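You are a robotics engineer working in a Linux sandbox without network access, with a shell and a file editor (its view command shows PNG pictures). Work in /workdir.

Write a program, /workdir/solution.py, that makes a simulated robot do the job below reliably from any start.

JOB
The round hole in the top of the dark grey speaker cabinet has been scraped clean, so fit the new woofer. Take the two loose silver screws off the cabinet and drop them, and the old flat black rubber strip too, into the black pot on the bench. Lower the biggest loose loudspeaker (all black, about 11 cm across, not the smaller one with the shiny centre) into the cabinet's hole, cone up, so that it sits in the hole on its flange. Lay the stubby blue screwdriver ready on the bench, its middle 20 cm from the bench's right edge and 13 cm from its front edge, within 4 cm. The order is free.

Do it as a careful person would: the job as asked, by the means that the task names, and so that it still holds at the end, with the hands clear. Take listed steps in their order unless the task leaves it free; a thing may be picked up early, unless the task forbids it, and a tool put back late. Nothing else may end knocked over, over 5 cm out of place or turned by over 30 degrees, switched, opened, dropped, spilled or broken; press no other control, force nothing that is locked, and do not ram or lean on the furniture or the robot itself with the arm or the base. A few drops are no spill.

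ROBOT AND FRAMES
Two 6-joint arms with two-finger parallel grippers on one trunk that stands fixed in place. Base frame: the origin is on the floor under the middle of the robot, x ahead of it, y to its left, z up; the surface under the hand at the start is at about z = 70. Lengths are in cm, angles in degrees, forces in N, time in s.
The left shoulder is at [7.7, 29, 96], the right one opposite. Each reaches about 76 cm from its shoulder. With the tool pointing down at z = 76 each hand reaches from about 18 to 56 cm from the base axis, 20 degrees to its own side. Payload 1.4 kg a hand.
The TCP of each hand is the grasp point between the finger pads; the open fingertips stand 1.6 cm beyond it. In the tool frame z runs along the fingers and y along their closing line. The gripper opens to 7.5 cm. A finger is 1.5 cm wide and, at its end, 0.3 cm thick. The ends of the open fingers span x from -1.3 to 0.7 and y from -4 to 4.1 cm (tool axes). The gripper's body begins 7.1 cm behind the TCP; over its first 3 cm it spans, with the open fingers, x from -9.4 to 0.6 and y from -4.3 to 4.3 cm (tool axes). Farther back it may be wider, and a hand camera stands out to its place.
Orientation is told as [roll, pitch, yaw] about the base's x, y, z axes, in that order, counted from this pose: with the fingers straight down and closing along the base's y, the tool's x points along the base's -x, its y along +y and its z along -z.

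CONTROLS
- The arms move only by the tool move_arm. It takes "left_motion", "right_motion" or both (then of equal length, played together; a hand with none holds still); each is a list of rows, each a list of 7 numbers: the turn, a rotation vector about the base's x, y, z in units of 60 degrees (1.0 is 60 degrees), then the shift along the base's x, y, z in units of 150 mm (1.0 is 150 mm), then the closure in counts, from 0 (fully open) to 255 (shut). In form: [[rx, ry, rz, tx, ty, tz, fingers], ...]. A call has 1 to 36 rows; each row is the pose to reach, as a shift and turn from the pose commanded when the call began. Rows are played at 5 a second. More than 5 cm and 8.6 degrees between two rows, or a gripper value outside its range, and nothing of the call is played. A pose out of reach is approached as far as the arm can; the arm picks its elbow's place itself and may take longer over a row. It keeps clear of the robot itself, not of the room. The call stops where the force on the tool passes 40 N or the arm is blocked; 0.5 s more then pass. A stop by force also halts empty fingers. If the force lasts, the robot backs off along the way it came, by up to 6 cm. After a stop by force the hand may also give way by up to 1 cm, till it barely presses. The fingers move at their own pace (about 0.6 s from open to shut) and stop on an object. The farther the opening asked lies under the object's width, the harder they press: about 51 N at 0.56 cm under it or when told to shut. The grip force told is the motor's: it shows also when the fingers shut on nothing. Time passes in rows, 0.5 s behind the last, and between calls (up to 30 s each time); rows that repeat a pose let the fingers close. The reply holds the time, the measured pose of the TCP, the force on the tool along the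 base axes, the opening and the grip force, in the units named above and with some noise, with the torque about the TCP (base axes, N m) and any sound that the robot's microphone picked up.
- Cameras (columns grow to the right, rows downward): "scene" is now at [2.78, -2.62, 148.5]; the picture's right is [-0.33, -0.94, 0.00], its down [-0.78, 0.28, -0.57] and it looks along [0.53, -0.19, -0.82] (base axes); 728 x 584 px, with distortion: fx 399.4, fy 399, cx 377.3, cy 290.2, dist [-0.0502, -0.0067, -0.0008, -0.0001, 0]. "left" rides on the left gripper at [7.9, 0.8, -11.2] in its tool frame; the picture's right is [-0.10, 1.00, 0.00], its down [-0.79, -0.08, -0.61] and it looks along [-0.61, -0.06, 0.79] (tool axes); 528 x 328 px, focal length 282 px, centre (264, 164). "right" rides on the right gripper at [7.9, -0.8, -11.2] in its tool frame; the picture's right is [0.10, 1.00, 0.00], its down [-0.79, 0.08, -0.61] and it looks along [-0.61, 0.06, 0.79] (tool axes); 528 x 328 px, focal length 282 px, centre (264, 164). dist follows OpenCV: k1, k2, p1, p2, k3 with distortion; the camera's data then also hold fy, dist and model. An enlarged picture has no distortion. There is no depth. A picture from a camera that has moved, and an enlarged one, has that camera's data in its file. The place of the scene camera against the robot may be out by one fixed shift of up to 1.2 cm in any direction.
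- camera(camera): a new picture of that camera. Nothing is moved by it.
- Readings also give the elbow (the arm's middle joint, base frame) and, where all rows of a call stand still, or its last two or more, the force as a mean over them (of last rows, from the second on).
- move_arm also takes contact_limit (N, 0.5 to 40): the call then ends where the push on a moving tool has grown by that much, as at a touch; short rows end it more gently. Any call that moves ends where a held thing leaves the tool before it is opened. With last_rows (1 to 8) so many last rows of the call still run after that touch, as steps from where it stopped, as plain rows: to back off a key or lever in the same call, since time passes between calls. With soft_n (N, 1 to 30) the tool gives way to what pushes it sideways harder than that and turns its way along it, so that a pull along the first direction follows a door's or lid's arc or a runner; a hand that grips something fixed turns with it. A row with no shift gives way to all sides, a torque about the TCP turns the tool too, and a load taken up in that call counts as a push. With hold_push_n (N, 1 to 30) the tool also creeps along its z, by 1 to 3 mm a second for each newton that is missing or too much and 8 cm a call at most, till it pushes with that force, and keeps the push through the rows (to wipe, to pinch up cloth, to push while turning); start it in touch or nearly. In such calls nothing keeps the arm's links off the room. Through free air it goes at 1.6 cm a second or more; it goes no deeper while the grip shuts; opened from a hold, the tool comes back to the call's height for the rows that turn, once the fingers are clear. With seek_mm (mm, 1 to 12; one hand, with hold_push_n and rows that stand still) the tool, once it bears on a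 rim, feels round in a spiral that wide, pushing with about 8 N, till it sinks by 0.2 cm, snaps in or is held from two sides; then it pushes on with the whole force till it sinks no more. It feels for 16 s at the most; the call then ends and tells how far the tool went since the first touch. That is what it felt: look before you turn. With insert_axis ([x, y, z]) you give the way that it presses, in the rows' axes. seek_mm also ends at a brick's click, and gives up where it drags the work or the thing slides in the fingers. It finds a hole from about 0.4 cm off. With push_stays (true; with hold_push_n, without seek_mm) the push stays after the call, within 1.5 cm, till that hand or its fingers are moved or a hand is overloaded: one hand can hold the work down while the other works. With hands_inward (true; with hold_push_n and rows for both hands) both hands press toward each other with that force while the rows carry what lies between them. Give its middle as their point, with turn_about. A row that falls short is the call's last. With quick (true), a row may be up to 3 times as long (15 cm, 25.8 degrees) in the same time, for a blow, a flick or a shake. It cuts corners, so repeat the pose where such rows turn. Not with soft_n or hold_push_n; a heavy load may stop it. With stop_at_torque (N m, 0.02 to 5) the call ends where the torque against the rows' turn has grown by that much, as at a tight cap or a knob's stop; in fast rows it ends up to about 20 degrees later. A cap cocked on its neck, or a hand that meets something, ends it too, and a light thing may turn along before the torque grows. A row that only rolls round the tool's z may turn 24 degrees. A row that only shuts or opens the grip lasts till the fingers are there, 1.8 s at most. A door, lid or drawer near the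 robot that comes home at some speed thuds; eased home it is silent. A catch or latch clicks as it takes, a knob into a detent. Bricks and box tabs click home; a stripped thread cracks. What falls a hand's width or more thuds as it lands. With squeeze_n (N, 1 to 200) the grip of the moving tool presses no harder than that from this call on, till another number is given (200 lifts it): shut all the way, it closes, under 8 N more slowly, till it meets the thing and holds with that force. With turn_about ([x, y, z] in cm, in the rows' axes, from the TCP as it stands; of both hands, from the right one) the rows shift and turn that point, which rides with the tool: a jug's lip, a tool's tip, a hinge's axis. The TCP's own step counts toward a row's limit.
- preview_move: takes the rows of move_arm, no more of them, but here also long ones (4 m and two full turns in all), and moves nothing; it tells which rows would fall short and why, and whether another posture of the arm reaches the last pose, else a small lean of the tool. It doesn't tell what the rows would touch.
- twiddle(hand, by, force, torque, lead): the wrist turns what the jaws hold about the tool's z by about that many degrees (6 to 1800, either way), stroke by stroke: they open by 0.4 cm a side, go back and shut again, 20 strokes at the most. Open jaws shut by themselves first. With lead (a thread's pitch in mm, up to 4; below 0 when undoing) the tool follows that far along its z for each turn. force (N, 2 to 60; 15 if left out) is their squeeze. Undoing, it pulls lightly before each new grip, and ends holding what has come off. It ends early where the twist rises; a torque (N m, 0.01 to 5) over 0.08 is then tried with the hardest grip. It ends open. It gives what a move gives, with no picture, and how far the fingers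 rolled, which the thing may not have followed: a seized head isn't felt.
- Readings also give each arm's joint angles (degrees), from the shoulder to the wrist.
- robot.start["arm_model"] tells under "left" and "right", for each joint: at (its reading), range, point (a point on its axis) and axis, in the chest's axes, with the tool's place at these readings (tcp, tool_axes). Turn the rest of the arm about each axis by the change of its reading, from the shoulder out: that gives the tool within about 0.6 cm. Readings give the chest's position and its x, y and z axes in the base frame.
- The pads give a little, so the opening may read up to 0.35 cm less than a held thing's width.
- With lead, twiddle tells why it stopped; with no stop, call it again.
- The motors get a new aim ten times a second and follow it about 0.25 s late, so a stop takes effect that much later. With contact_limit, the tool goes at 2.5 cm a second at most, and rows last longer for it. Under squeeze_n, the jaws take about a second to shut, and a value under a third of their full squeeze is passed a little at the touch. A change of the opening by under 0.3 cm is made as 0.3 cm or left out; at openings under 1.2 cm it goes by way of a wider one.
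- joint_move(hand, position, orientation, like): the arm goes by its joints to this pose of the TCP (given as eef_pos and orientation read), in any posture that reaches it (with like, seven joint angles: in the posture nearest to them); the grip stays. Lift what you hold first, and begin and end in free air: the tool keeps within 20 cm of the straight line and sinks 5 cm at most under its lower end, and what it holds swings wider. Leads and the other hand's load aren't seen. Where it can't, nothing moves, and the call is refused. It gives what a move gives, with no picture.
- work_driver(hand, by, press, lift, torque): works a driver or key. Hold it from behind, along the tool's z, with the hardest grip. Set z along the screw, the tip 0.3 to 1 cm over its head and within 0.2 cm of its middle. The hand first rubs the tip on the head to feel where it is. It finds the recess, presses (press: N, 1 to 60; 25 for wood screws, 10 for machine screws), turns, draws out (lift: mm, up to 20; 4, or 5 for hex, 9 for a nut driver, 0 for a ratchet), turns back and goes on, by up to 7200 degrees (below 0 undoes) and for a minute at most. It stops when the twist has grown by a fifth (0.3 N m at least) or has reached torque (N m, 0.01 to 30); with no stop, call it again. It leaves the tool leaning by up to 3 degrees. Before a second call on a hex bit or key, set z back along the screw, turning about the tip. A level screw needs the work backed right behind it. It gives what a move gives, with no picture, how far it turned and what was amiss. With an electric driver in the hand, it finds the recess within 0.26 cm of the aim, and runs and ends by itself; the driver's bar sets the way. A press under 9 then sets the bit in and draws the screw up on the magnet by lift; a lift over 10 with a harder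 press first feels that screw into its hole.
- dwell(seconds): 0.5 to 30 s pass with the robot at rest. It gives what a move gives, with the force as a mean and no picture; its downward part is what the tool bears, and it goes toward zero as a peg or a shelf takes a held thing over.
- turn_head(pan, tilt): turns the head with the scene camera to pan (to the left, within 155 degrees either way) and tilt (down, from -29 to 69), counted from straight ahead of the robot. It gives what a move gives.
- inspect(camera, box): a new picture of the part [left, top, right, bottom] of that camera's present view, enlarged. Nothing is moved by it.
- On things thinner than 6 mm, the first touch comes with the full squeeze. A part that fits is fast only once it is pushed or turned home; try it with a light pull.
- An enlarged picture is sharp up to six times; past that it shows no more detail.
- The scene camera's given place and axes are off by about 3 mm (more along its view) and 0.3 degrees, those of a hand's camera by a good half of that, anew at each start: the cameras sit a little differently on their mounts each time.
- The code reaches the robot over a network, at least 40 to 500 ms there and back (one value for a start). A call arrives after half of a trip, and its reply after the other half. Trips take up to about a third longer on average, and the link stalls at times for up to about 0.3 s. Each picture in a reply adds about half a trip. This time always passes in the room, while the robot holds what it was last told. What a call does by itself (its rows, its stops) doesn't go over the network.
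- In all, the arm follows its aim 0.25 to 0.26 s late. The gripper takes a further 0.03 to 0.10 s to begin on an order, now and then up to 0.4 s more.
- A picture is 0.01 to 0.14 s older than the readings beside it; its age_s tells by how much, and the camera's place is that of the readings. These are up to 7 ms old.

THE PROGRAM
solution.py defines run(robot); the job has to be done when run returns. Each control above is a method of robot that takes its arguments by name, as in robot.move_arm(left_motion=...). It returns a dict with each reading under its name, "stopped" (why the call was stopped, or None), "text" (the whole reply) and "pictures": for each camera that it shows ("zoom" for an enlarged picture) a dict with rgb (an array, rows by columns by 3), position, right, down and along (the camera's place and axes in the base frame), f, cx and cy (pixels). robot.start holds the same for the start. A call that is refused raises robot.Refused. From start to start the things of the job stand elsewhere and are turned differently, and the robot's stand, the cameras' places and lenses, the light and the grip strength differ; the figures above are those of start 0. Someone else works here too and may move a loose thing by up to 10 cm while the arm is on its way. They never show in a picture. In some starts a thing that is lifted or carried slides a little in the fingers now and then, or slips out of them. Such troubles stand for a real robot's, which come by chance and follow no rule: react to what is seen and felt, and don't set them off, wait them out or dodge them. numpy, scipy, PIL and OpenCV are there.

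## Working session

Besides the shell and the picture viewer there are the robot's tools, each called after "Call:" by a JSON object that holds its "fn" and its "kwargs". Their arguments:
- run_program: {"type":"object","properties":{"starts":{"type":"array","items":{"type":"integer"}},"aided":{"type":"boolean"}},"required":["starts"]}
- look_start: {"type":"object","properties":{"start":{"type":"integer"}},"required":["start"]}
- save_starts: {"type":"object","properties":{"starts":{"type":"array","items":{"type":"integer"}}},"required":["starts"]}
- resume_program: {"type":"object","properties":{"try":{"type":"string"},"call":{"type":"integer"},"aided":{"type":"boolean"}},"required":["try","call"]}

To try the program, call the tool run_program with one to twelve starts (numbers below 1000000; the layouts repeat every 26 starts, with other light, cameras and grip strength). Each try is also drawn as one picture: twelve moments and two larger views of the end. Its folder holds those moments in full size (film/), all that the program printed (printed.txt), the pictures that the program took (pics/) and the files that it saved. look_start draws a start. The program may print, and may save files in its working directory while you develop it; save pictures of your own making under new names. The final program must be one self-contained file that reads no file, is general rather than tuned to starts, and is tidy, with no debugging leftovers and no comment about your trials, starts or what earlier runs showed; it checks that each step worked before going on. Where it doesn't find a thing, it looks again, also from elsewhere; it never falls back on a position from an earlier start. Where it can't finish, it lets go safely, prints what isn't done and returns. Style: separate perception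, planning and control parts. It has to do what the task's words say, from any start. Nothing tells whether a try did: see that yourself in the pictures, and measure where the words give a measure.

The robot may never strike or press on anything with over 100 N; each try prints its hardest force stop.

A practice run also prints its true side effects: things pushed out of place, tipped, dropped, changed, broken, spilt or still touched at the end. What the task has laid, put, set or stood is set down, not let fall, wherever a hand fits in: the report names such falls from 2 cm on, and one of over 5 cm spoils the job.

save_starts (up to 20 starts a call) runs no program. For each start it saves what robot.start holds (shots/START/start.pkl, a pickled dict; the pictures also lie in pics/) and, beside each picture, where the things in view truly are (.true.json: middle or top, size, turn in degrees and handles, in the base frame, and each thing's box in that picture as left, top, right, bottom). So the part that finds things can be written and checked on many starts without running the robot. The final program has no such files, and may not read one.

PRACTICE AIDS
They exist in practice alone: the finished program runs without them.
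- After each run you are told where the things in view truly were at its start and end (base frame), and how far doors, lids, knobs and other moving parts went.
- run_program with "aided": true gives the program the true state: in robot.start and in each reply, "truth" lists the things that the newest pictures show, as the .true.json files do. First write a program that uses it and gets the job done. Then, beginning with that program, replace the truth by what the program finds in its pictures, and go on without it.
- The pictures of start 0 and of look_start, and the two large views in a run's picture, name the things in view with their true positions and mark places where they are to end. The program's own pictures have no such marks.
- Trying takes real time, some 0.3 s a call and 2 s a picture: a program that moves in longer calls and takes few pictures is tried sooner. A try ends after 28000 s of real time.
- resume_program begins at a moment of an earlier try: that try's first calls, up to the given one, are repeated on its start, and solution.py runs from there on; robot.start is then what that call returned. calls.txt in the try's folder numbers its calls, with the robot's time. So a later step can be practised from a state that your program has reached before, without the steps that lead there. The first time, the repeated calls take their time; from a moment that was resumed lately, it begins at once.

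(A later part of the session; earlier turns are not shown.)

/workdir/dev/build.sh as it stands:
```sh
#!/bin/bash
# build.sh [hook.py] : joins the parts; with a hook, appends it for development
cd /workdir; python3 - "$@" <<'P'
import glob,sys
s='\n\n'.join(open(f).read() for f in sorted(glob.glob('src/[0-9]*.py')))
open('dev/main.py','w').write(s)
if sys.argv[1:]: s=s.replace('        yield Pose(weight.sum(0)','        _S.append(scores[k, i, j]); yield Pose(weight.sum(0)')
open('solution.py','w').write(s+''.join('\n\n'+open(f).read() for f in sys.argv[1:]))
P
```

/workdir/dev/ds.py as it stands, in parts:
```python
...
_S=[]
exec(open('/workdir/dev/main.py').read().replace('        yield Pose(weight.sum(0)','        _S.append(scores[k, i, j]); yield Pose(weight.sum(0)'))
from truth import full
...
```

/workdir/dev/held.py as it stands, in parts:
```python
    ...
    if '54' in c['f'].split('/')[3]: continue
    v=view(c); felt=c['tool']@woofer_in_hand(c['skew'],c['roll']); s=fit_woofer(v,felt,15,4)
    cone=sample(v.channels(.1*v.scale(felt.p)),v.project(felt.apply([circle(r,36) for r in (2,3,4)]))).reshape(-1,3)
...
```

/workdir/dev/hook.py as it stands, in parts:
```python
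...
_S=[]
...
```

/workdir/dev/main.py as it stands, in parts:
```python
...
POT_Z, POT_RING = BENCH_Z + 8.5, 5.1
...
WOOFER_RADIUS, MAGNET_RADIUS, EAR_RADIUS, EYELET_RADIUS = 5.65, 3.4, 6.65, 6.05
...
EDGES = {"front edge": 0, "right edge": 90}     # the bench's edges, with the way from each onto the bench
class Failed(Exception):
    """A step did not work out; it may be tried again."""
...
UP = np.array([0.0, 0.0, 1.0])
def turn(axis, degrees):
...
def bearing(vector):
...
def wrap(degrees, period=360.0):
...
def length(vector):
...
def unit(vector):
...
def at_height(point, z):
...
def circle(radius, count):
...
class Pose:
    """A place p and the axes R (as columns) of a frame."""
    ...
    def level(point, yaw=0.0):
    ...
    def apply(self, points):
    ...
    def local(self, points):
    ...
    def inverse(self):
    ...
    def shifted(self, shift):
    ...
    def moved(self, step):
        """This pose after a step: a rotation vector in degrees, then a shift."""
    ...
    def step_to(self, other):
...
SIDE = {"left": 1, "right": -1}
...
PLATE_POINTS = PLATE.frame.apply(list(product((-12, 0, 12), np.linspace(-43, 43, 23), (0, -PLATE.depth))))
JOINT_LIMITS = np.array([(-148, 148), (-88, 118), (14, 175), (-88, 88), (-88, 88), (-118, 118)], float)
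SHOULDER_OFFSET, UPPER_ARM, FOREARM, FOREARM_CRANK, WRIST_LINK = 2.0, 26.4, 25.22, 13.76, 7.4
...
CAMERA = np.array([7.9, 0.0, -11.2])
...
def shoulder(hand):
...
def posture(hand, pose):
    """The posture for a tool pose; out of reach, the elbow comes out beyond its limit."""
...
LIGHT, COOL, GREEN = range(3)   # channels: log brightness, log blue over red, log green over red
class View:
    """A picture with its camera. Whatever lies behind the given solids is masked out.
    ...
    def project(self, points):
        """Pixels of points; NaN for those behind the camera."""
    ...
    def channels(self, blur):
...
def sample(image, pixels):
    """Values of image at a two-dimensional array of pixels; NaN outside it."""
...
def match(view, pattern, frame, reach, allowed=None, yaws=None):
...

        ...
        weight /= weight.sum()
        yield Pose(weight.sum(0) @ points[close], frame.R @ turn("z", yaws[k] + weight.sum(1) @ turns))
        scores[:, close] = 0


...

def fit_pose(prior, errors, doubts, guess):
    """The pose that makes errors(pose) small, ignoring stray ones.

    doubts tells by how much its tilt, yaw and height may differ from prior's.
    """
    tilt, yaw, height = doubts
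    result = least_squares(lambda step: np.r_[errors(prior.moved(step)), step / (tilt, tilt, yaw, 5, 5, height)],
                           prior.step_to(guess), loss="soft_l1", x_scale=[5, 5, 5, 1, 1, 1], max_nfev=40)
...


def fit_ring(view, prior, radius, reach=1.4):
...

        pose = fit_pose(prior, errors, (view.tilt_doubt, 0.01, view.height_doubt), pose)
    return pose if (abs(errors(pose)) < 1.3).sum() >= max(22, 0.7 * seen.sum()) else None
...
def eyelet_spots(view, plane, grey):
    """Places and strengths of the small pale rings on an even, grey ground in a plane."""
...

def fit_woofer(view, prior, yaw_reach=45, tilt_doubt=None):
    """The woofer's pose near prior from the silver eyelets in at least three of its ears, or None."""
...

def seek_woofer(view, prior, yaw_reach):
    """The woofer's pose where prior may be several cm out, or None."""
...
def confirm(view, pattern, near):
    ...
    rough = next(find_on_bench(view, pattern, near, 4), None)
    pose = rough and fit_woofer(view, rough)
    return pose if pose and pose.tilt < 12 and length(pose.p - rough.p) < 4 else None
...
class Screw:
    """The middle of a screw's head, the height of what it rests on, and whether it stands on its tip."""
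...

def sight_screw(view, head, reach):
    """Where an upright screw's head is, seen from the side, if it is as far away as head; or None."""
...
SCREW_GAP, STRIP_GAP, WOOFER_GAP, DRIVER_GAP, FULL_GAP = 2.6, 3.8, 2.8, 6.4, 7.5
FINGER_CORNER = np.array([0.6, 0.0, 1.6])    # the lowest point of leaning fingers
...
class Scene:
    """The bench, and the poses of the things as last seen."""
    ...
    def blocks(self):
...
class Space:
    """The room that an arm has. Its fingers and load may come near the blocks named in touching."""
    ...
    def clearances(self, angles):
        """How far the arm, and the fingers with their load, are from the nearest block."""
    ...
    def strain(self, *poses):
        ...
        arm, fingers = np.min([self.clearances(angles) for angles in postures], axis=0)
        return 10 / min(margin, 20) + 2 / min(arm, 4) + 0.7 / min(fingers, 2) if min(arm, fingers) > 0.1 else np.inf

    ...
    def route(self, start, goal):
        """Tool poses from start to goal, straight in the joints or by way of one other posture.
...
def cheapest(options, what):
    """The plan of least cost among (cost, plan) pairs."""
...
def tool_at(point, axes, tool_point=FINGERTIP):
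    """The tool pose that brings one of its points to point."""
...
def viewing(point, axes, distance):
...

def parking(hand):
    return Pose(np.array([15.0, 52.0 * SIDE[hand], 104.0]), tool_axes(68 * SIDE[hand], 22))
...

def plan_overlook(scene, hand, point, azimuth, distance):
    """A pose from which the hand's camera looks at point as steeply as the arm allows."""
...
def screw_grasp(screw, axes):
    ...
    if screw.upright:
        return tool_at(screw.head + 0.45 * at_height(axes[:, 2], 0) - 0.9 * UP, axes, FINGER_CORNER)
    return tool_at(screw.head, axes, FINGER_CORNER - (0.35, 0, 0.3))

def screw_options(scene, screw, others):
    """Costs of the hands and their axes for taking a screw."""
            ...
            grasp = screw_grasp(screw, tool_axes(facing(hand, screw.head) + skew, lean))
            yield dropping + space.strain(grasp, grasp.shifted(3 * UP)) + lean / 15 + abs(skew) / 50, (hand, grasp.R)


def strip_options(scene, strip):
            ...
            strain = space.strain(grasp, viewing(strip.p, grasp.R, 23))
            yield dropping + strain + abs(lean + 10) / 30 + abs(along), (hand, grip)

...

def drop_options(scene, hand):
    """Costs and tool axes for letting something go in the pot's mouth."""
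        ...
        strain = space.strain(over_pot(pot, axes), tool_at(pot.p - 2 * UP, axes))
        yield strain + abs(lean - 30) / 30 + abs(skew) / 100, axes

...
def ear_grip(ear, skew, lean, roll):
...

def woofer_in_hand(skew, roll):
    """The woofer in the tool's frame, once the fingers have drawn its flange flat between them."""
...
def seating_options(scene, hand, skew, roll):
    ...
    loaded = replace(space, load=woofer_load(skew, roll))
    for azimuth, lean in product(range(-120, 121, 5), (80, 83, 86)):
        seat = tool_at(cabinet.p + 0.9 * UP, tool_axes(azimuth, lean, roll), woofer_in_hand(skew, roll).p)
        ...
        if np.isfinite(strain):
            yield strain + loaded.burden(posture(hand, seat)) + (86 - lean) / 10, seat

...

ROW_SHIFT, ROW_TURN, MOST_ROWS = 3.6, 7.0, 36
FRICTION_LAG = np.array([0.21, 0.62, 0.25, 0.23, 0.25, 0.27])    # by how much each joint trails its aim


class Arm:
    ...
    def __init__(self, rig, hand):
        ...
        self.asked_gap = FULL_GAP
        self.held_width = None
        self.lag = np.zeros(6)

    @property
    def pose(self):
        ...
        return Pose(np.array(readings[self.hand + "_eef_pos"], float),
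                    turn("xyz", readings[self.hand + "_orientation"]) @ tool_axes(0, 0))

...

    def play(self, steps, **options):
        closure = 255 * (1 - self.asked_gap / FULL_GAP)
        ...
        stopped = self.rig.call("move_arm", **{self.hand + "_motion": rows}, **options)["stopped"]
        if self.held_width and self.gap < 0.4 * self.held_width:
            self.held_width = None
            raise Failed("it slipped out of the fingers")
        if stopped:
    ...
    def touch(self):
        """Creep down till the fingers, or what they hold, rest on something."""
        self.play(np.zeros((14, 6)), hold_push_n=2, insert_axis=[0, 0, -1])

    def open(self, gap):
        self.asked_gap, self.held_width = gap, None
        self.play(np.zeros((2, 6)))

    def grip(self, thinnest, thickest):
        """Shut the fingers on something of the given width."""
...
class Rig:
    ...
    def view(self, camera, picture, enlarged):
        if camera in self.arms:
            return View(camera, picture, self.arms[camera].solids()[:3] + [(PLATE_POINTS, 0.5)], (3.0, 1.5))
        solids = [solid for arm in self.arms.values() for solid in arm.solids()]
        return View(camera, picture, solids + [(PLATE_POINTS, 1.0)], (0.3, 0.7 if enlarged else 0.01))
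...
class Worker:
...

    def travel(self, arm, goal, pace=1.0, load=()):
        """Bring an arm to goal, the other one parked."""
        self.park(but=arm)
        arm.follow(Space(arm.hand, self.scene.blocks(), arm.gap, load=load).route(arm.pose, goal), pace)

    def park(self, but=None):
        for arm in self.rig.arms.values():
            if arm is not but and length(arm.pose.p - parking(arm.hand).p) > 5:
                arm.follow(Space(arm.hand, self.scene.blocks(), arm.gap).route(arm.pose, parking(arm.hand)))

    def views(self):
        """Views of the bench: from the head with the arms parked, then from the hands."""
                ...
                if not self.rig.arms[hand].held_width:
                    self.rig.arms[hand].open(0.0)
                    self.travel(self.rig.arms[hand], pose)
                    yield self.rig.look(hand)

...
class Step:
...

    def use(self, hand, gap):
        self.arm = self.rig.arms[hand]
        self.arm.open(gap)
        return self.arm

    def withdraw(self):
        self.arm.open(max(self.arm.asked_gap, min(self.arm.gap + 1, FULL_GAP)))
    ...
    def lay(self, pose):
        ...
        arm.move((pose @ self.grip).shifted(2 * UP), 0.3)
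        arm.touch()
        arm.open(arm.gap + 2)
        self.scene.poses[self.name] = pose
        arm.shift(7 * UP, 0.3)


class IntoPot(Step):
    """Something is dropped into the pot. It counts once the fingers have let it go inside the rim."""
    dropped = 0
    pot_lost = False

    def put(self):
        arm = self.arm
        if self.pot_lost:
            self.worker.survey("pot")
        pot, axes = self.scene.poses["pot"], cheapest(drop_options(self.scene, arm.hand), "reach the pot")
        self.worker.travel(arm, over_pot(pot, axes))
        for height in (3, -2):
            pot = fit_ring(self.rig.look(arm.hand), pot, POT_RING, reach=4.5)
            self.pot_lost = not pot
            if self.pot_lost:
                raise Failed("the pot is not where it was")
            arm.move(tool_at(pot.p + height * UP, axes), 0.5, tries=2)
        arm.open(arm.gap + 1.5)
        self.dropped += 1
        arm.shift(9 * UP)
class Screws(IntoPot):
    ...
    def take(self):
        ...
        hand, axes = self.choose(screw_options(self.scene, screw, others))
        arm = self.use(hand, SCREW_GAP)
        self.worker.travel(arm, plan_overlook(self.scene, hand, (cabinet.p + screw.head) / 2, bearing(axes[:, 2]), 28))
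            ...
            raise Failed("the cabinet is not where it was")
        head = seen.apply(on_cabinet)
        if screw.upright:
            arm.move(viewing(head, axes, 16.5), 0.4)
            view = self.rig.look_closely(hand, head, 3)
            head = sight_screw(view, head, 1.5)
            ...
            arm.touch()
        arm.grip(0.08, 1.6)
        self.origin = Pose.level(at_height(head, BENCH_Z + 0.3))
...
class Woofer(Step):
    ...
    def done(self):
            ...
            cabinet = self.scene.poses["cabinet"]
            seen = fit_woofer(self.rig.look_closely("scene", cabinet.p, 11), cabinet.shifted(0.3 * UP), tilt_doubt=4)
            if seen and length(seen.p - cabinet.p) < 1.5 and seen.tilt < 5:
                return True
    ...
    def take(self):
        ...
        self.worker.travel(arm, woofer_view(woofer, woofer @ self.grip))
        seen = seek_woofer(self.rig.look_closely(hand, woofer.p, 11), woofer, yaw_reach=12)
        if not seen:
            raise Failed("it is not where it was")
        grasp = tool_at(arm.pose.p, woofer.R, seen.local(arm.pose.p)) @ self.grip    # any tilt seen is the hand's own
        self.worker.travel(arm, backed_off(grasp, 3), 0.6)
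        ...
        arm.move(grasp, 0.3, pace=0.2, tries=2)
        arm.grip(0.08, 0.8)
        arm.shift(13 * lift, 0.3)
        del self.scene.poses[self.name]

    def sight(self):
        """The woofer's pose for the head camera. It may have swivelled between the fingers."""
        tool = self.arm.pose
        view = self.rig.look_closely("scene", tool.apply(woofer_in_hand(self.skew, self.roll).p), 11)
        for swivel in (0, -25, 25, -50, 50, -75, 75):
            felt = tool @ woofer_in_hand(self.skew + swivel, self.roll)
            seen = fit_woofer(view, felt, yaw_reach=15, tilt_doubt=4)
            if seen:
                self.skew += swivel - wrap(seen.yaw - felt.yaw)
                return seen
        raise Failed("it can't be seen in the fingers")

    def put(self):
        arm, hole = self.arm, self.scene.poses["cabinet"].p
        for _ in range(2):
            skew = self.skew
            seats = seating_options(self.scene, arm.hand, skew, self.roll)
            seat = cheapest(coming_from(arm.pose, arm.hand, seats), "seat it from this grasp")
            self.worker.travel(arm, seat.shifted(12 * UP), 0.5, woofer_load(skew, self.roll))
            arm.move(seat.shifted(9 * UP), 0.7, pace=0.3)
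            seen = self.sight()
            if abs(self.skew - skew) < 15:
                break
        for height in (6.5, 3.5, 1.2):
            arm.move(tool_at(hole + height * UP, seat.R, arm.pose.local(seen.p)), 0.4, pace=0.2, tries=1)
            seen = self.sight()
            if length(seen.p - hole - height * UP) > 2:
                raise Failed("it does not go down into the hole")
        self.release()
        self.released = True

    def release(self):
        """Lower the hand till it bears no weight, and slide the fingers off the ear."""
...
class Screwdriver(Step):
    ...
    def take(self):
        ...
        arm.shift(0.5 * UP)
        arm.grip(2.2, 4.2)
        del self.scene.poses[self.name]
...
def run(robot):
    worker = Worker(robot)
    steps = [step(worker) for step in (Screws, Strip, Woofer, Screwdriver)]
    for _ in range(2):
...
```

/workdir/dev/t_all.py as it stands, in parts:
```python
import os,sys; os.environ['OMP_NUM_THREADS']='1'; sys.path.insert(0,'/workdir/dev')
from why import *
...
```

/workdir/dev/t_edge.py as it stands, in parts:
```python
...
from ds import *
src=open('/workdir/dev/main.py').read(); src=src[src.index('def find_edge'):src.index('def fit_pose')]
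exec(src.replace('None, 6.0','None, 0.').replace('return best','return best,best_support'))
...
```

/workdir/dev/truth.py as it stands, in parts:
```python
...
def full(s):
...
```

```bash
cd /workdir; sed -i "s/02\[12\]_/022_/" dev/held.py; python3 dev/held.py | sed 's/array//g; s/  */ /g'
```

```text
022_start57 171 l -10 true-felt [ 0. 1. -0.3] 0 11.0 5 | seen None 46 [52 51 48 35 32]
022_start57 175 l -10 true-felt [ 0. 1.1 -0.3] 0 10.0 4 | seen (([-0.7, 0.3, -0.2]), -1, 10) 45 [54 52 51 45 34]
022_start57 177 l -10 true-felt [-0. 1. -0.4] 0 10.0 4 | seen (([-0.6, 0.3, -0.3]), -1, 10) 40 [56 50 45 38 36]
022_start57 179 l -10 true-felt [-0.1 0.9 -0.5] 0 9.0 3 | seen (([-0.6, 0.3, -0.2]), -1, 9) 38 [70 54 51 48 35]
022_start59 147 l 10 true-felt [ 0. 0.3 -1.6] -1 10.0 4 | seen (([ 0.3, -0.6, -0.1]), -2, 10) 39 [48 47 44 36 24]
022_start59 150 l 10 true-felt [ 0.1 0.4 -1.7] -1 9.0 4 | seen (([ 0.3, -0.7, -0.1]), -2, 9) 48 [55 51 47 38 31]
022_start59 152 l 10 true-felt [ 0.1 0.6 -1.6] -1 9.0 4 | seen (([ 0.3, -0.6, -0. ]), -2, 10) 39 [59 52 52 41 30]
022_start59 155 l 10 true-felt [ 0.3 0.6 -1.6] 0 9.0 4 | seen (([ 0.2, -0.6, -0. ]), -1, 9) 34 [69 60 51 50 41]
022_start60 169 l 0 true-felt [-0.3 0.7 -1.4] 1 9.0 5 | seen (([-1.5, 0.4, -0.5]), 0, 9) 43 [63 56 53 33 28]
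022_start60 172 l 0 true-felt [-0.3 0.7 -1.5] 1 9.0 5 | seen (([-1.5, 0.4, -0.5]), 1, 9) 40 [65 60 54 33 28]
022_start60 174 l 0 true-felt [-0.1 0.7 -1.5] 1 7.0 3 | seen (([-1.6, 0.5, -0.5]), 1, 7) 35 [70 57 55 36 30]
022_start60 180 l 0 true-felt [-0.3 0.6 -1.3] 1 8.0 4 | seen (([-1.5, 0.4, -0.5]), 1, 8) 43 [61 58 49 33 30]
022_start60 182 l 0 true-felt [-0.2 0.8 -1.3] 1 8.0 4 | seen (([-4.1, 1.2, 1.9]), -7, 8) 44 [61 57 55 33 31]
022_start60 188 l 0 true-felt [-0.3 0.4 -1.3] 1 7.0 4 | seen (([-1.5, 0.4, -0.5]), 1, 8) 44 [65 59 54 36 30]
022_start60 190 l 0 true-felt [-0.2 0.8 -1.4] 1 8.0 4 | seen (([-0.3, 0.3, -1.7]), 1, 5) 44 [64 58 54 34 33]
022_start60 218 l 0 true-felt [ 0.2 0.8 -1.5] 1 8.0 4 | seen (([-1.5, 0.4, -0.5]), 1, 8) 43 [64 53 52 35 27]
022_start60 221 l 0 true-felt [ 0.4 0.9 -1.6] 2 8.0 4 | seen (([-1.6, 0.4, -0.5]), 1, 9) 38 [66 55 49 34 31]
022_start60 223 l 0 true-felt [ 0.4 1. -1.6] 2 9.0 4 | seen (([-1.6, 0.4, -0.4]), 2, 9) 33 [65 57 57 35 31]
022_start60 225 l 0 true-felt [ 0.3 0.8 -1.4] 2 7.0 4 | seen (([-1.6, 0.5, -0.4]), 1, 8) 43 [72 64 62 40 38]
022_start61 321 r 10 true-felt [-2. -0.4 1.2] 1 7.0 4 | seen (([-0.6, 1.4, 0.3]), 1, 7) 40 [64 55 53 32 24]
022_start61 324 r 10 true-felt [-2. -0.3 1.3] 1 6.0 4 | seen (([-0.7, 1.4, 0.2]), 1, 6) 37 [63 59 54 35 29]
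022_start61 326 r 10 true-felt [-1.9 -0.4 1.3] 1 6.0 4 | seen (([-0.6, 1.5, 0.2]), 1, 6) 44 [77 59 50 40 37]
022_start61 328 r 10 true-felt [-1.9 -0.4 1.3] 1 6.0 4 | seen (([-0.8, 1.5, 0.3]), 1, 6) 34 [75 58 55 38 34]
022_start62 145 l 10 true-felt [-0.5 0.8 -0.6] -1 8.0 4 | seen (([-0.7, 0.1, 0.3]), -2, 8) 55 [61 47 38 33 32]
022_start62 148 l 10 true-felt [-0.3 1.1 -0.4] -1 7.0 4 | seen (([-0.7, 0. , 0.2]), -1, 6) 46 [56 51 39 34 28]
022_start62 151 l 10 true-felt [-0.3 1.2 -0.5] -1 8.0 4 | seen (([-0.7, 0. , 0.3]), -1, 8) 38 [68 55 41 39 31]
022_start62 153 l 10 true-felt [-0.3 1.3 -0.4] -1 7.0 4 | seen (([-0.7, 0. , 0.3]), -1, 7) 30 [68 62 46 42 33]
022_start68 182 r 10 true-felt [ 0.4 -0.7 -1.3] -1 13.0 4 | seen None 35 [49 45 40 36 30]
022_start68 187 r 10 true-felt [ 0.4 -0.8 -1.3] 0 12.0 4 | seen None 38 [52 50 38 36 29]
022_start68 191 r 10 true-felt [ 0.4 -0.9 -1.3] 0 12.0 4 | seen (([-0.4, 1.1, 0.5]), -10, 12) 35 [50 47 43 39 36]
022_start68 194 r 10 true-felt [ 0.4 -0.6 -1.3] 0 12.0 4 | seen (([1. , 1. , 1.7]), 10, 10) 31 [63 51 38 36 33]
022_start68 268 l 0 true-felt [-0.5 -0.3 -0.5] 0 6.0 4 | seen (([ 0.1, -0.2, -0. ]), 0, 6) 55 [54 53 28 28 25]
022_start68 272 l 0 true-felt [-0.5 -0.4 -0.3] 0 6.0 4 | seen (([ 0. , -0.1, 1.1]), -2, 14) 47 [54 50 31 27 27]
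022_start68 274 l 0 true-felt [-0.6 -0.4 -0.4] 1 6.0 4 | seen (([ 0. , -0.2, 0. ]), 1, 6) 57 [60 60 36 32 31]
022_start68 276 l 0 true-felt [-0.6 -0.4 -0.4] 0 6.0 4 | seen (([ 0.1, -0.2, 0.1]), 1, 6) 52 [64 60 47 39 32]
022_start69 357 l -20 true-felt [-0.2 0.7 -0. ] 1 6.0 4 | seen (([-1. , -0.5, 0.1]), 1, 6) 46 [59 55 36 28 26]
022_start69 360 l -20 true-felt [-0.2 0.7 0. ] 1 6.0 3 | seen (([-1. , -0.5, 0.2]), 1, 6) 41 [60 54 33 30 29]
022_start69 362 l -20 true-felt [-0.4 0.6 0. ] 1 6.0 4 | seen (([-0.9, -0.5, 0.2]), 1, 6) 45 [55 53 34 33 25]
022_start69 364 l -20 true-felt [-0.4 0.6 -0. ] 1 6.0 4 | seen (([-1. , -0.5, 0.3]), 1, 6) 46 [57 53 42 37 28]
```

```bash
cd /workdir; cat dev/t_all.py; cat > /tmp/e.py <<'P'
import sys; sys.path.insert(0,'/workdir/dev')
from sub import *
sub(1,("(-88, 118), (14, 175)","(-88, 118), (30, 175)"),
      ("JOINT_LIMITS = np","# The elbow could go straighter, but the arm then no longer follows its orders.\nJOINT_LIMITS = np"))
sub(3,("10 / min(margin, 20) + 2 / min(arm, 4)","10 / min(margin, 20) + 4 / min(arm, 4)"))
P
python3 /tmp/e.py; bash dev/build.sh; cat > dev/t_s.py <<'P'
import sys; sys.path.insert(0,'/workdir/dev')
from main import *
from truth import full
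np.set_printoptions(precision=1,suppress=True)
def scene_of(s):
    F=full(s); S=Scene(); S.bench.yaw=F['yaw']; S.bench.edges={e:F['corner'] for e in EDGES}
    S.poses={'cabinet':Pose.level(F['hole'],36+F['yaw']),'pot':Pose.level(at_height(F['pot'][0],POT_Z)),'woofer':Pose.level(at_height(F['woofer'][0],74.8),F['woofer'][1]+45),'strip':Pose.level(F['strip'][0],F['strip'][1])}
    if F['driver']: S.poses['screwdriver']=Pose.level(F['driver'][0]+.3*UP,F['driver'][1])
    return F,S
if __name__=='__main__':
  done=set()
  for s in range(26):
    F,S=scene_of(s)
    if tuple(F['hole'].round()) in done: continue
    done.add(tuple(F['hole'].round()))
    sc=[Screw(at_height(p,88.2),86.9,True) for p in F['screws']]; out=[]
    for i in (0,1):
        c,(h,a)=min(screw_options(S,sc[i],[sc[1-i]]),key=lambda o:o[0]); g=screw_grasp(sc[i],a); q=posture(h,g)
        out.append(f'{c:.1f} {h[0]} az{bearing(a[:,2]):.0f}/{np.degrees(np.arccos(-a[2,2])):.0f} el{q[2]:.0f}/{posture(h,viewing(sc[i].head,a,16.5))[2]:.0f} {Space(h,S.blocks(),2.6,("cabinet",)).clearances(q)}')
    print(s,F['hole'][:2],*out,sep=' | ')
P
python3 dev/t_s.py
```

```text
import os,sys; os.environ['OMP_NUM_THREADS']='1'; sys.path.insert(0,'/workdir/dev')
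from why import *
from multiprocessing import Pool
def f(s):
    F=full(s)
    if not F['pot']: return ''
    sc=scene_of(F); b=lambda o:min(o,key=lambda x:x[0],default=(np.inf,'-'))
    S=[Screw(at_height(p,88.2),86.9,True) for p in F['screws']]
    r=[b(screw_options(sc,S[0],S[1:])),b(screw_options(sc,S[1],S[:1])),b(strip_options(sc,Pose.level(*F['strip'])))]
    del sc.poses['woofer']; r.append(b(screwdriver_options(sc,sc.poses['screwdriver'],F['goal'])))
    return f'{s}:'+' '.join(f'{w[0][0]}{c:.1f}' for c,w in r)
if __name__=='__main__': print(' | '.join(Pool().map(f,range(26))))
0 | [63.8 -8.7] | 9.3 l az-30/47 el55/53 [4.4 3.4] | 10.4 l az-27/53 el52/54 [5.6 0.8]
1 | [58.8 -8.7] | 8.3 l az-32/38 el56/49 [5.1 3.7] | 9.3 l az-29/44 el55/52 [6.5 0.8]
2 | [ 42.5 -47.7] | 6.7 r az-16/5 el71/55 [7.  3.6] | 8.3 r az4/14 el67/52 [6.8 0.7]
3 | [63.8 -3.7] | 8.8 l az-26/41 el53/47 [4.5 3.4] | 9.9 l az-23/50 el57/57 [5.8 0.7]
4 | [68.8 -3.7] | 9.7 l az-24/53 el57/59 [3.6 2.9] | 10.7 l az-21/59 el50/56 [4.8 0.8]
6 | [68.8  1.3] | 9.2 l az-20/47 el53/51 [3.8 2.9] | 10.3 l az-17/56 el53/57 [4.8 0.8]
10 | [68.8 -8.7] | 10.0 l az-28/56 el51/54 [3.8 3.1] | 11.0 l az-25/65 el51/59 [4.3 0.9]Traceback (most recent call last):
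  File "/workdir/dev/t_s.py", line 13, in <module>
    F,S=scene_of(s)
        ~~~~~~~~^^^
  File "/workdir/dev/t_s.py", line 7, in scene_of
    S.poses={'cabinet':Pose.level(F['hole'],36+F['yaw']),'pot':Pose.level(at_height(F['pot'][0],POT_Z)),'woofer':Pose.level(at_height(F['woofer'][0],74.8),F['woofer'][1]+45),'strip':Pose.level(F['strip'][0],F['strip'][1])}
                                                                                    ~~~~~~~~^^^
TypeError: 'NoneType' object is not subscriptable
```

```bash
cd /workdir; cat > /tmp/e.py <<'P'
import sys; sys.path.insert(0,'/workdir/dev')
from sub import *
# control
sub(4,("""        self.held_width = None
        self.lag = np.zeros(6)
""","""        self.holding = False
        self.lag = np.zeros(6)
        self.misreading = np.eye(3)     # the turn from the hand's axes as read to its true ones, where known
"""),
("""                    turn("xyz", readings""","""                    self.misreading @ turn("xyz", readings"""),
("""        if self.held_width and self.gap < 0.4 * self.held_width:
            self.held_width = None
""","""        if self.holding and self.gap < EMPTY_GAP:
            self.holding = False
"""),
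("ROW_SHIFT, ROW_TURN, MOST_ROWS = 3.6, 7.0, 36\n","ROW_SHIFT, ROW_TURN, MOST_ROWS = 3.6, 7.0, 36\nEMPTY_GAP, FULL_SQUEEZE, GENTLE_SQUEEZE = 0.08, 200, 12\n"),
("hold_push_n=2,","hold_push_n=5,"),
("self.asked_gap, self.held_width = gap, None","self.asked_gap, self.holding = gap, False"),
("""    def play(self, steps""",'''    def level(self, seen, yaw):
        """The true pose of a level thing that the hand's camera has seen; any tilt in it is the hand's own."""
        pose = tool_at(self.pose.p, turn("z", yaw), seen.local(self.pose.p))
        self.misreading = pose.R @ seen.R.T @ self.misreading
        return pose

    def play(self, steps'''),
("""            return View(camera, picture, self.arms[camera].solids()[:3] + [(PLATE_POINTS, 0.5)], (3.0, 1.5))
""","""            arm = self.arms[camera]
            picture = picture | {axis: arm.misreading @ picture[axis] for axis in ("right", "down", "along")}
            picture["position"] = arm.pose.p + arm.misreading @ (picture["position"] - arm.pose.p)
            return View(camera, picture, arm.solids()[:3] + [(PLATE_POINTS, 0.5)], (3.0, 1.5))
"""))
put(4,"    def grip",'''
    def grip(self, thickest, squeeze=FULL_SQUEEZE):
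        self.asked_gap = 0.0
        self.play(np.zeros((4, 6)), squeeze_n=squeeze)
        self.holding = EMPTY_GAP <= self.gap <= thickest
        if not self.holding:
            raise Failed(f"the fingers shut to {self.gap} cm")
''')
# skills
sub(5,("held_width","holding"))
put(5,"    def travel",'''
    def travel(self, arm, goal, pace=1.0, load=()):
        """Bring an arm to goal round whatever is in the way."""
        arm.misreading = np.eye(3)
        arm.follow(Space(arm.hand, self.scene.blocks(), arm.gap, load=load).route(arm.pose, goal), pace)
''')
put(5,"    def park",'''
    def park(self, but=None):
        for arm in self.rig.arms.values():
            if arm is not but and length(arm.pose.p - parking(arm.hand).p) > 5:
                self.travel(arm, parking(arm.hand))
''')
sub(5,("""                    self.rig.arms[hand].open(0.0)
                    self.travel(self.rig.arms[hand], pose)
""","""                    self.travel(self.ready(hand, 0.0), pose)
"""),("""    def views(self):""",'''    def ready(self, hand, gap):
        """An arm with its fingers set, the other one out of its way."""
        arm = self.rig.arms[hand]
        self.park(but=arm)
        arm.open(gap)
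        return arm

    def views(self):'''))
# perception
put(2,"def fit_pose",'''
def fit_pose(prior, errors, doubts, guess):
    """The pose that makes errors(pose) small, ignoring stray ones; doubts is how large its step from prior may be."""
    result = least_squares(lambda step: np.r_[errors(prior.moved(step)), step / doubts],
                           prior.step_to(guess), loss="soft_l1", x_scale=[5, 5, 5, 1, 1, 1], max_nfev=40)
    return prior.moved(result.x)
''')
sub(2,("(view.tilt_doubt, 0.01, view.height_doubt), pose)","(view.tilt_doubt, view.tilt_doubt, 0.01, 5, 5, view.height_doubt), pose)"))
put(2,"def fit_woofer",'''
def fit_woofer(view, priors, tilt_doubt, place_doubt=3.0):
    """The woofer's pose near one of the priors, from the silver eyelets in at least three of its ears; or None."""
    doubts = np.array([tilt_doubt, tilt_doubt, 30, place_doubt, place_doubt, view.height_doubt])
    middle, eyelets = priors[len(priors) // 2], circle(EYELET_RADIUS, 4)
    scale = view.scale(middle.p)
    image = view.channels(0.1 * scale)

    def colours(pose, radii):
        values = sample(image, view.project(pose.apply([circle(radius, 36) for radius in radii]))).reshape(-1, 3)
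        return values[np.isfinite(values[:, LIGHT])]

    cone = colours(middle, (2.0, 3.0, 4.0))
    if len(cone) < 30:
        return None
    grey = np.median(cone, axis=0)
    spots, strengths = eyelet_spots(view, middle, grey)
    spots, pairings = view.project(spots), {}
    for prior in priors:
        gaps = spots[:, None] - np.nan_to_num(view.project(prior.apply(eyelets)), nan=-999.0)
        for shift in gaps[length(gaps) < 3.2 * scale]:
            merit = strengths[:, None] * (1 - (length(gaps - shift) / (0.9 * scale)) ** 2).clip(0)
            chosen = tuple(np.where(merit.max(0) > 0, merit.argmax(0), -1))
            if chosen.count(-1) <= 1 and merit.max(0).sum() > pairings.get(chosen, (0,))[0]:
                pairings[chosen] = merit.max(0).sum(), prior

    best, best_merit = None, 0.4
    for chosen, (_, prior) in pairings.items():
        used = np.array(chosen) >= 0
        found = np.array(chosen)[used]

        def errors(trial):
            misses = view.project(trial.apply(eyelets[used])) - spots[found]
            return np.nan_to_num(misses, nan=999.0).ravel() / (0.025 * scale)

        pose = fit_pose(prior, errors, doubts, prior)
        strain = np.sum(np.r_[errors(pose) / 3, prior.step_to(pose) / doubts] ** 2)
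        rim = length((colours(pose, (4.4, 5.3)) - grey) * (0.2, 1, 1))
        merit = strengths[found].sum() - 0.02 * strain - 2 * np.mean(rim > 0.2)
        if merit > best_merit:
            best, best_merit = pose, merit
    return best


def spun(pose, reach):
    """The pose in steps of a turn about its z, by up to reach either way."""
    return [pose @ Pose.level((0, 0, 0), spin) for spin in range(-reach, reach + 1, 3)]
''')
put(2,"def seek_woofer",'''
def seek_woofer(view, prior):
    """The woofer's pose where prior may be several cm out, or None."""
    fits = (fit_woofer(view, spun(prior.shifted(shift @ view.axes), 12), view.tilt_doubt)
            for shift in (np.zeros(3), *circle(3, 6)))
    return next(filter(None, fits), None)
''')
sub(2,("pose = rough and fit_woofer(view, rough)","pose = rough and fit_woofer(view, spun(rough, 45), view.tilt_doubt)"))
# planning
put(3,"def woofer_in_hand",'''
def woofer_in_hand(skew, roll, droop=4):
    """The woofer in the tool's frame, once the fingers have drawn its flange flat between them."""
    return ear_grip(0, skew, 90 + droop, roll).inverse().shifted(0.35 * UP)
''')
sub(3,("def screw_options",'''def screw_view(head, axes):
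    """A pose just before the grasp from which the hand's camera sees the screw against what it stands on."""
    pose = viewing(head, axes, 16.5)
    return pose.shifted(max(0, head[2] + 6 - pose.apply(CAMERA)[2]) * UP)


def screw_options'''),
("""            yield dropping + space.strain(grasp, grasp.shifted(3 * UP)) + lean / 15 + abs(skew) / 50, (hand, grasp.R)
""","""            strain = space.strain(grasp, grasp.shifted(2 * UP), screw_view(screw.head, grasp.R))
            yield dropping + strain + lean / 15 + abs(skew) / 50, (hand, grasp.R)
"""),("- 0.9 * UP, axes, FINGER_CORNER","- 1.05 * UP, axes, FINGER_CORNER"),
("def drop_options(scene, hand):","def drop_options(scene, hand, best_lean=30):"),("abs(lean - 30) / 30 + abs(skew) / 100","abs(lean - best_lean) / 20 + abs(skew) / 100"),
("abs(lean + 10) / 30 + abs(along)","abs(lean + 10) / 20 + abs(along)"),
("range(-120, 121, 5), (80, 83, 86))","range(-120, 121, 5), (80, 84, 88))"),("(86 - lean) / 10","(88 - lean) / 10"))
# job
s=open('/workdir/src/6_job.py').read().replace('held_width','holding').replace('arm = self.use(','arm = self.arm = self.worker.ready('); open('/workdir/src/6_job.py','w').write(s)
sub(6,("""    def use(self, hand, gap):
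        self.arm = self.rig.arms[hand]
        self.arm.open(gap)
        return self.arm

""",""),
("""        pot, axes = self.scene.poses["pot"], cheapest(drop_options(self.scene, arm.hand), "reach the pot")
""","""        pot = self.scene.poses["pot"]
        axes = cheapest(drop_options(self.scene, arm.hand, self.drop_lean), "reach the pot")
"""),("    dropped = 0\n","    dropped, drop_lean = 0, 30\n"),
("""            arm.move(tool_at(pot.p + height * UP, axes), 0.5, tries=2)
""","""            pot = arm.level(pot, pot.yaw)
            arm.move(tool_at(pot.p + height * UP, axes), 0.6, tries=1)
"""),
("""        head = seen.apply(on_cabinet)
        if screw.upright:
            arm.move(viewing(head, axes, 16.5), 0.4)
""","""        seen = arm.level(seen, seen.yaw)
        head = seen.apply(on_cabinet)
        if screw.upright:
            arm.move(screw_view(head, axes), 0.6)
"""),("arm.grip(0.08, 1.6)","arm.grip(1.6)"),
("""        arm.touch()
        arm.grip(0.08, 1.8)
        arm.shift(6 * UP)
""","""        arm.touch()
        arm.open(1.8)
        arm.touch()
        arm.grip(1.7, GENTLE_SQUEEZE)
        self.drop_lean = np.clip(40 - np.degrees(np.arcsin(self.grip.R[2, 0])), 30, 50)    # so that it goes in end first
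        arm.shift(6 * UP)
"""),
("woofer.p, 11), woofer, yaw_reach=12)","woofer.p, 11), woofer)"),
("""tool_at(arm.pose.p, woofer.R, seen.local(arm.pose.p)) @ self.grip    # any tilt seen is the hand's own""","arm.level(seen, woofer.yaw) @ self.grip"),
("""        arm.grip(0.08, 0.8)
        arm.shift(13 * lift, 0.3)
        del self.scene.poses[self.name]
""",'''        self.pinch()
        del self.scene.poses[self.name]
        arm.shift(13 * lift, 0.3)

    def pinch(self):
        """Shut the fingers on the flat ear; while they stay wide they are on the basket, and back off."""
        arm = self.arm
        for _ in range(5):
            arm.grip(WOOFER_GAP)
            if arm.gap < 0.55:
                return
            arm.open(arm.gap + 0.6)
            arm.move(arm.pose.shifted(-0.5 * unit(at_height(arm.pose.R[:, 2], 0))), 0.2, tries=2)
        raise Failed("the fingers don't find its ear")
'''),
("""            seen = fit_woofer(self.rig.look_closely("scene", cabinet.p, 11), cabinet.shifted(0.3 * UP), tilt_doubt=4)
""","""            seen = fit_woofer(self.rig.look_closely("scene", cabinet.p, 11), spun(cabinet.shifted(0.3 * UP), 45), 4)
"""),("arm.grip(2.2, 4.2)","arm.grip(4.2)"))
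put(6,"    def sight",'''
    def sight(self):
        """Look at the woofer, which may have slid in the fingers, with the head camera.

        Returns its middle in the tool's frame, or None.
        """
        tool = self.arm.pose
        view = self.rig.look_closely("scene", tool.apply(woofer_in_hand(self.skew, self.roll).p), 11)
        for swivel in (0, -35, 35, -70, 70):
            priors = [tool @ woofer_in_hand(self.skew + swivel + more, self.roll, droop)
                      for more in range(-18, 19, 3) for droop in (0, 4, 8)]
            seen = fit_woofer(view, priors, tilt_doubt=2, place_doubt=0.7)
            if seen:
                self.skew += swivel - wrap(seen.yaw - priors[len(priors) // 2].yaw)
                return tool.local(seen.p)
        return None

    def hover(self):
        """Bring the woofer over the hole. Returns the tool's axes for seating it, and its middle in the tool's frame."""
        arm, load = self.arm, woofer_load(self.skew, self.roll)
        seats = seating_options(self.scene, arm.hand, self.skew, self.roll)
        seat = cheapest(coming_from(arm.pose, arm.hand, seats), "seat it from this grasp")
        for swing in (0, 30):       # the arm's own elbow may be in the camera's way
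            self.worker.travel(arm, swung_inward(arm.hand, seat.shifted(11 * UP), swing), 0.5, load)
            middle = self.sight()
            if middle is not None:
                return seat.R, middle
        raise Failed("it can't be seen in the fingers")
''')
s=open('/workdir/src/6_job.py').read()
i=s.index('''    def put(self):
        arm, hole'''); j=s.index("    def release")
s=s[:i]+'''    def put(self):
        arm, skew = self.arm, self.skew
        axes, middle = self.hover()
        if abs(self.skew - skew) > 15:
            axes, middle = self.hover()
        seat = tool_at(self.scene.poses["cabinet"].p, axes, middle)
        for height in (10, 6.5, 3.5, 1.2):
            arm.move(seat.shifted(height * UP), 0.4, pace=0.2, tries=1)
            if length(arm.pose.p - seat.shifted(height * UP).p) > 2:
                raise Failed("it does not go down into the hole")
        self.release()
        self.released = True

'''+s[j:]
open('/workdir/src/6_job.py','w').write(s)
sub(3,("def plan_overlook",'''def swung_inward(hand, pose, degrees):
    """The pose after the whole arm has swung toward the robot's middle."""
    return Pose.level(shoulder(hand), -SIDE[hand] * degrees) @ pose.shifted(-shoulder(hand))


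def plan_overlook'''))
P
python3 /tmp/e.py; cat > dev/build.sh <<'P'
#!/bin/bash
# build.sh [hook.py] : joins the parts; with a hook, appends it for development; ONLY="Strip," picks steps
cd /workdir; python3 - "$@" <<'Q'
import glob,sys,os
s='\n\n'.join(open(f).read() for f in sorted(glob.glob('src/[0-9]*.py')))
open('dev/main.py','w').write(s)
if sys.argv[1:]: s=s.replace('        yield Pose(weight.sum(0)','        _S.append(scores[k, i, j]); yield Pose(weight.sum(0)')
if os.environ.get('ONLY'): s=s.replace('(Screws, Strip, Woofer, Screwdriver)','('+os.environ['ONLY']+')')
open('solution.py','w').write(s+''.join('\n\n'+open(f).read() for f in sys.argv[1:]))
Q
P
bash dev/build.sh; python3 - <<'P'
s=open('/workdir/dev/held.py').read()
s=s[:s.index("    v=view(c)")]+'''    v=view(c); pr=[c['tool']@woofer_in_hand(c['skew']+m,c['roll'],d) for m in range(-18,19,3) for d in (0,4,8)]; felt=pr[len(pr)//2]
    s=fit_woofer(v,pr,2,.7)
    print(c['f'][23:25],s and (s.p-c['true'][0]-2.4*UP,round(wrap(s.yaw-felt.yaw)),round(s.tilt-c['true'][2]),round(felt.tilt-c['true'][2])),end=' | ')
'''
open('/workdir/dev/held.py','w').write(s)
P
time python3 dev/held.py | sed 's/array//g; s/  */ /g; s/[(),]//g'
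```

```text
57 [-0.3 0.3 -0.5] -1 0 -2 | 57 [-0.5 0.3 -0.3] -1 0 -2 | 57 [-0.4 0.3 -0.4] -1 0 -2 | 57 [-0.4 0.3 -0.4] -1 0 -2 | 59 [ 0.2 -0.6 0. ] -2 0 -2 | 59 [ 0.2 -0.7 0. ] -2 0 -1 | 59 [ 0.2 -0.6 0. ] -2 1 -1 | 59 [ 0.1 -0.6 0.1] -1 0 -1 | 60 [-1.4 0.4 -0.6] 0 0 0 | 60 [-1.4 0.4 -0.6] 1 0 0 | 60 [-1.4 0.5 -0.6] 1 0 0 | 60 [-1.4 0.4 -0.6] 1 0 0 | 60 [-1.5 0.4 -0.6] 1 0 0 | 60 [-1.5 0.4 -0.5] 1 1 1 | 60 [-1.5 0.4 -0.5] 1 0 0 | 60 [-1.4 0.4 -0.6] 1 0 0 | 60 [-1.5 0.4 -0.6] 1 1 0 | 60 [-1.5 0.4 -0.6] 2 0 -1 | 60 [-1.5 0.4 -0.5] 1 1 1 | 61 [-0.5 1.4 0.2] 1 0 1 | 61 [-0.5 1.4 0. ] 1 0 2 | 61 [-0.5 1.5 0. ] 1 0 2 | 61 [-0.6 1.4 0.1] 1 0 2 | 62 [-0.5 0.  0.1] -1 0 0 | 62 [-0.6 -0.  0.1] -1 -1 1 | 62 [-0.5 -0.  0.1] -1 -1 0 | 62 [-0.6 -0.  0.2] -1 0 1 | 68 [0.5 0.1 0.1] 1 0 -5 | 68 [0.6 0.2 0. ] 1 0 -4 | 68 [0.5 0.2 0.1] 1 0 -4 | 68 [0.5 0.1 0.1] 1 0 -4 | 68 [ 0.1 -0.2 -0. ] 0 0 2 | 68 [-0.  -0.2 -0. ] 0 0 2 | 68 [ 0.1 -0.2 0. ] 1 0 2 | 68 [ 0.1 -0.2 0. ] 1 0 2 | 69 [-0.9 -0.5 0.1] 1 0 2 | 69 [-1.  -0.5 0.1] 1 0 1 | 69 [-0.9 -0.5 0.1] 1 0 2 | 69 [-0.9 -0.5 0.2] 1 0 2 | 
real	0m41.266s
user	0m41.022s
sys	0m0.490s
```

```bash
cd /workdir; bash dev/build.sh dev/hook.py; python3 -m pyflakes dev/main.py 2>&1 | head
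```

```text
python3.13: No module named pyflakes
```

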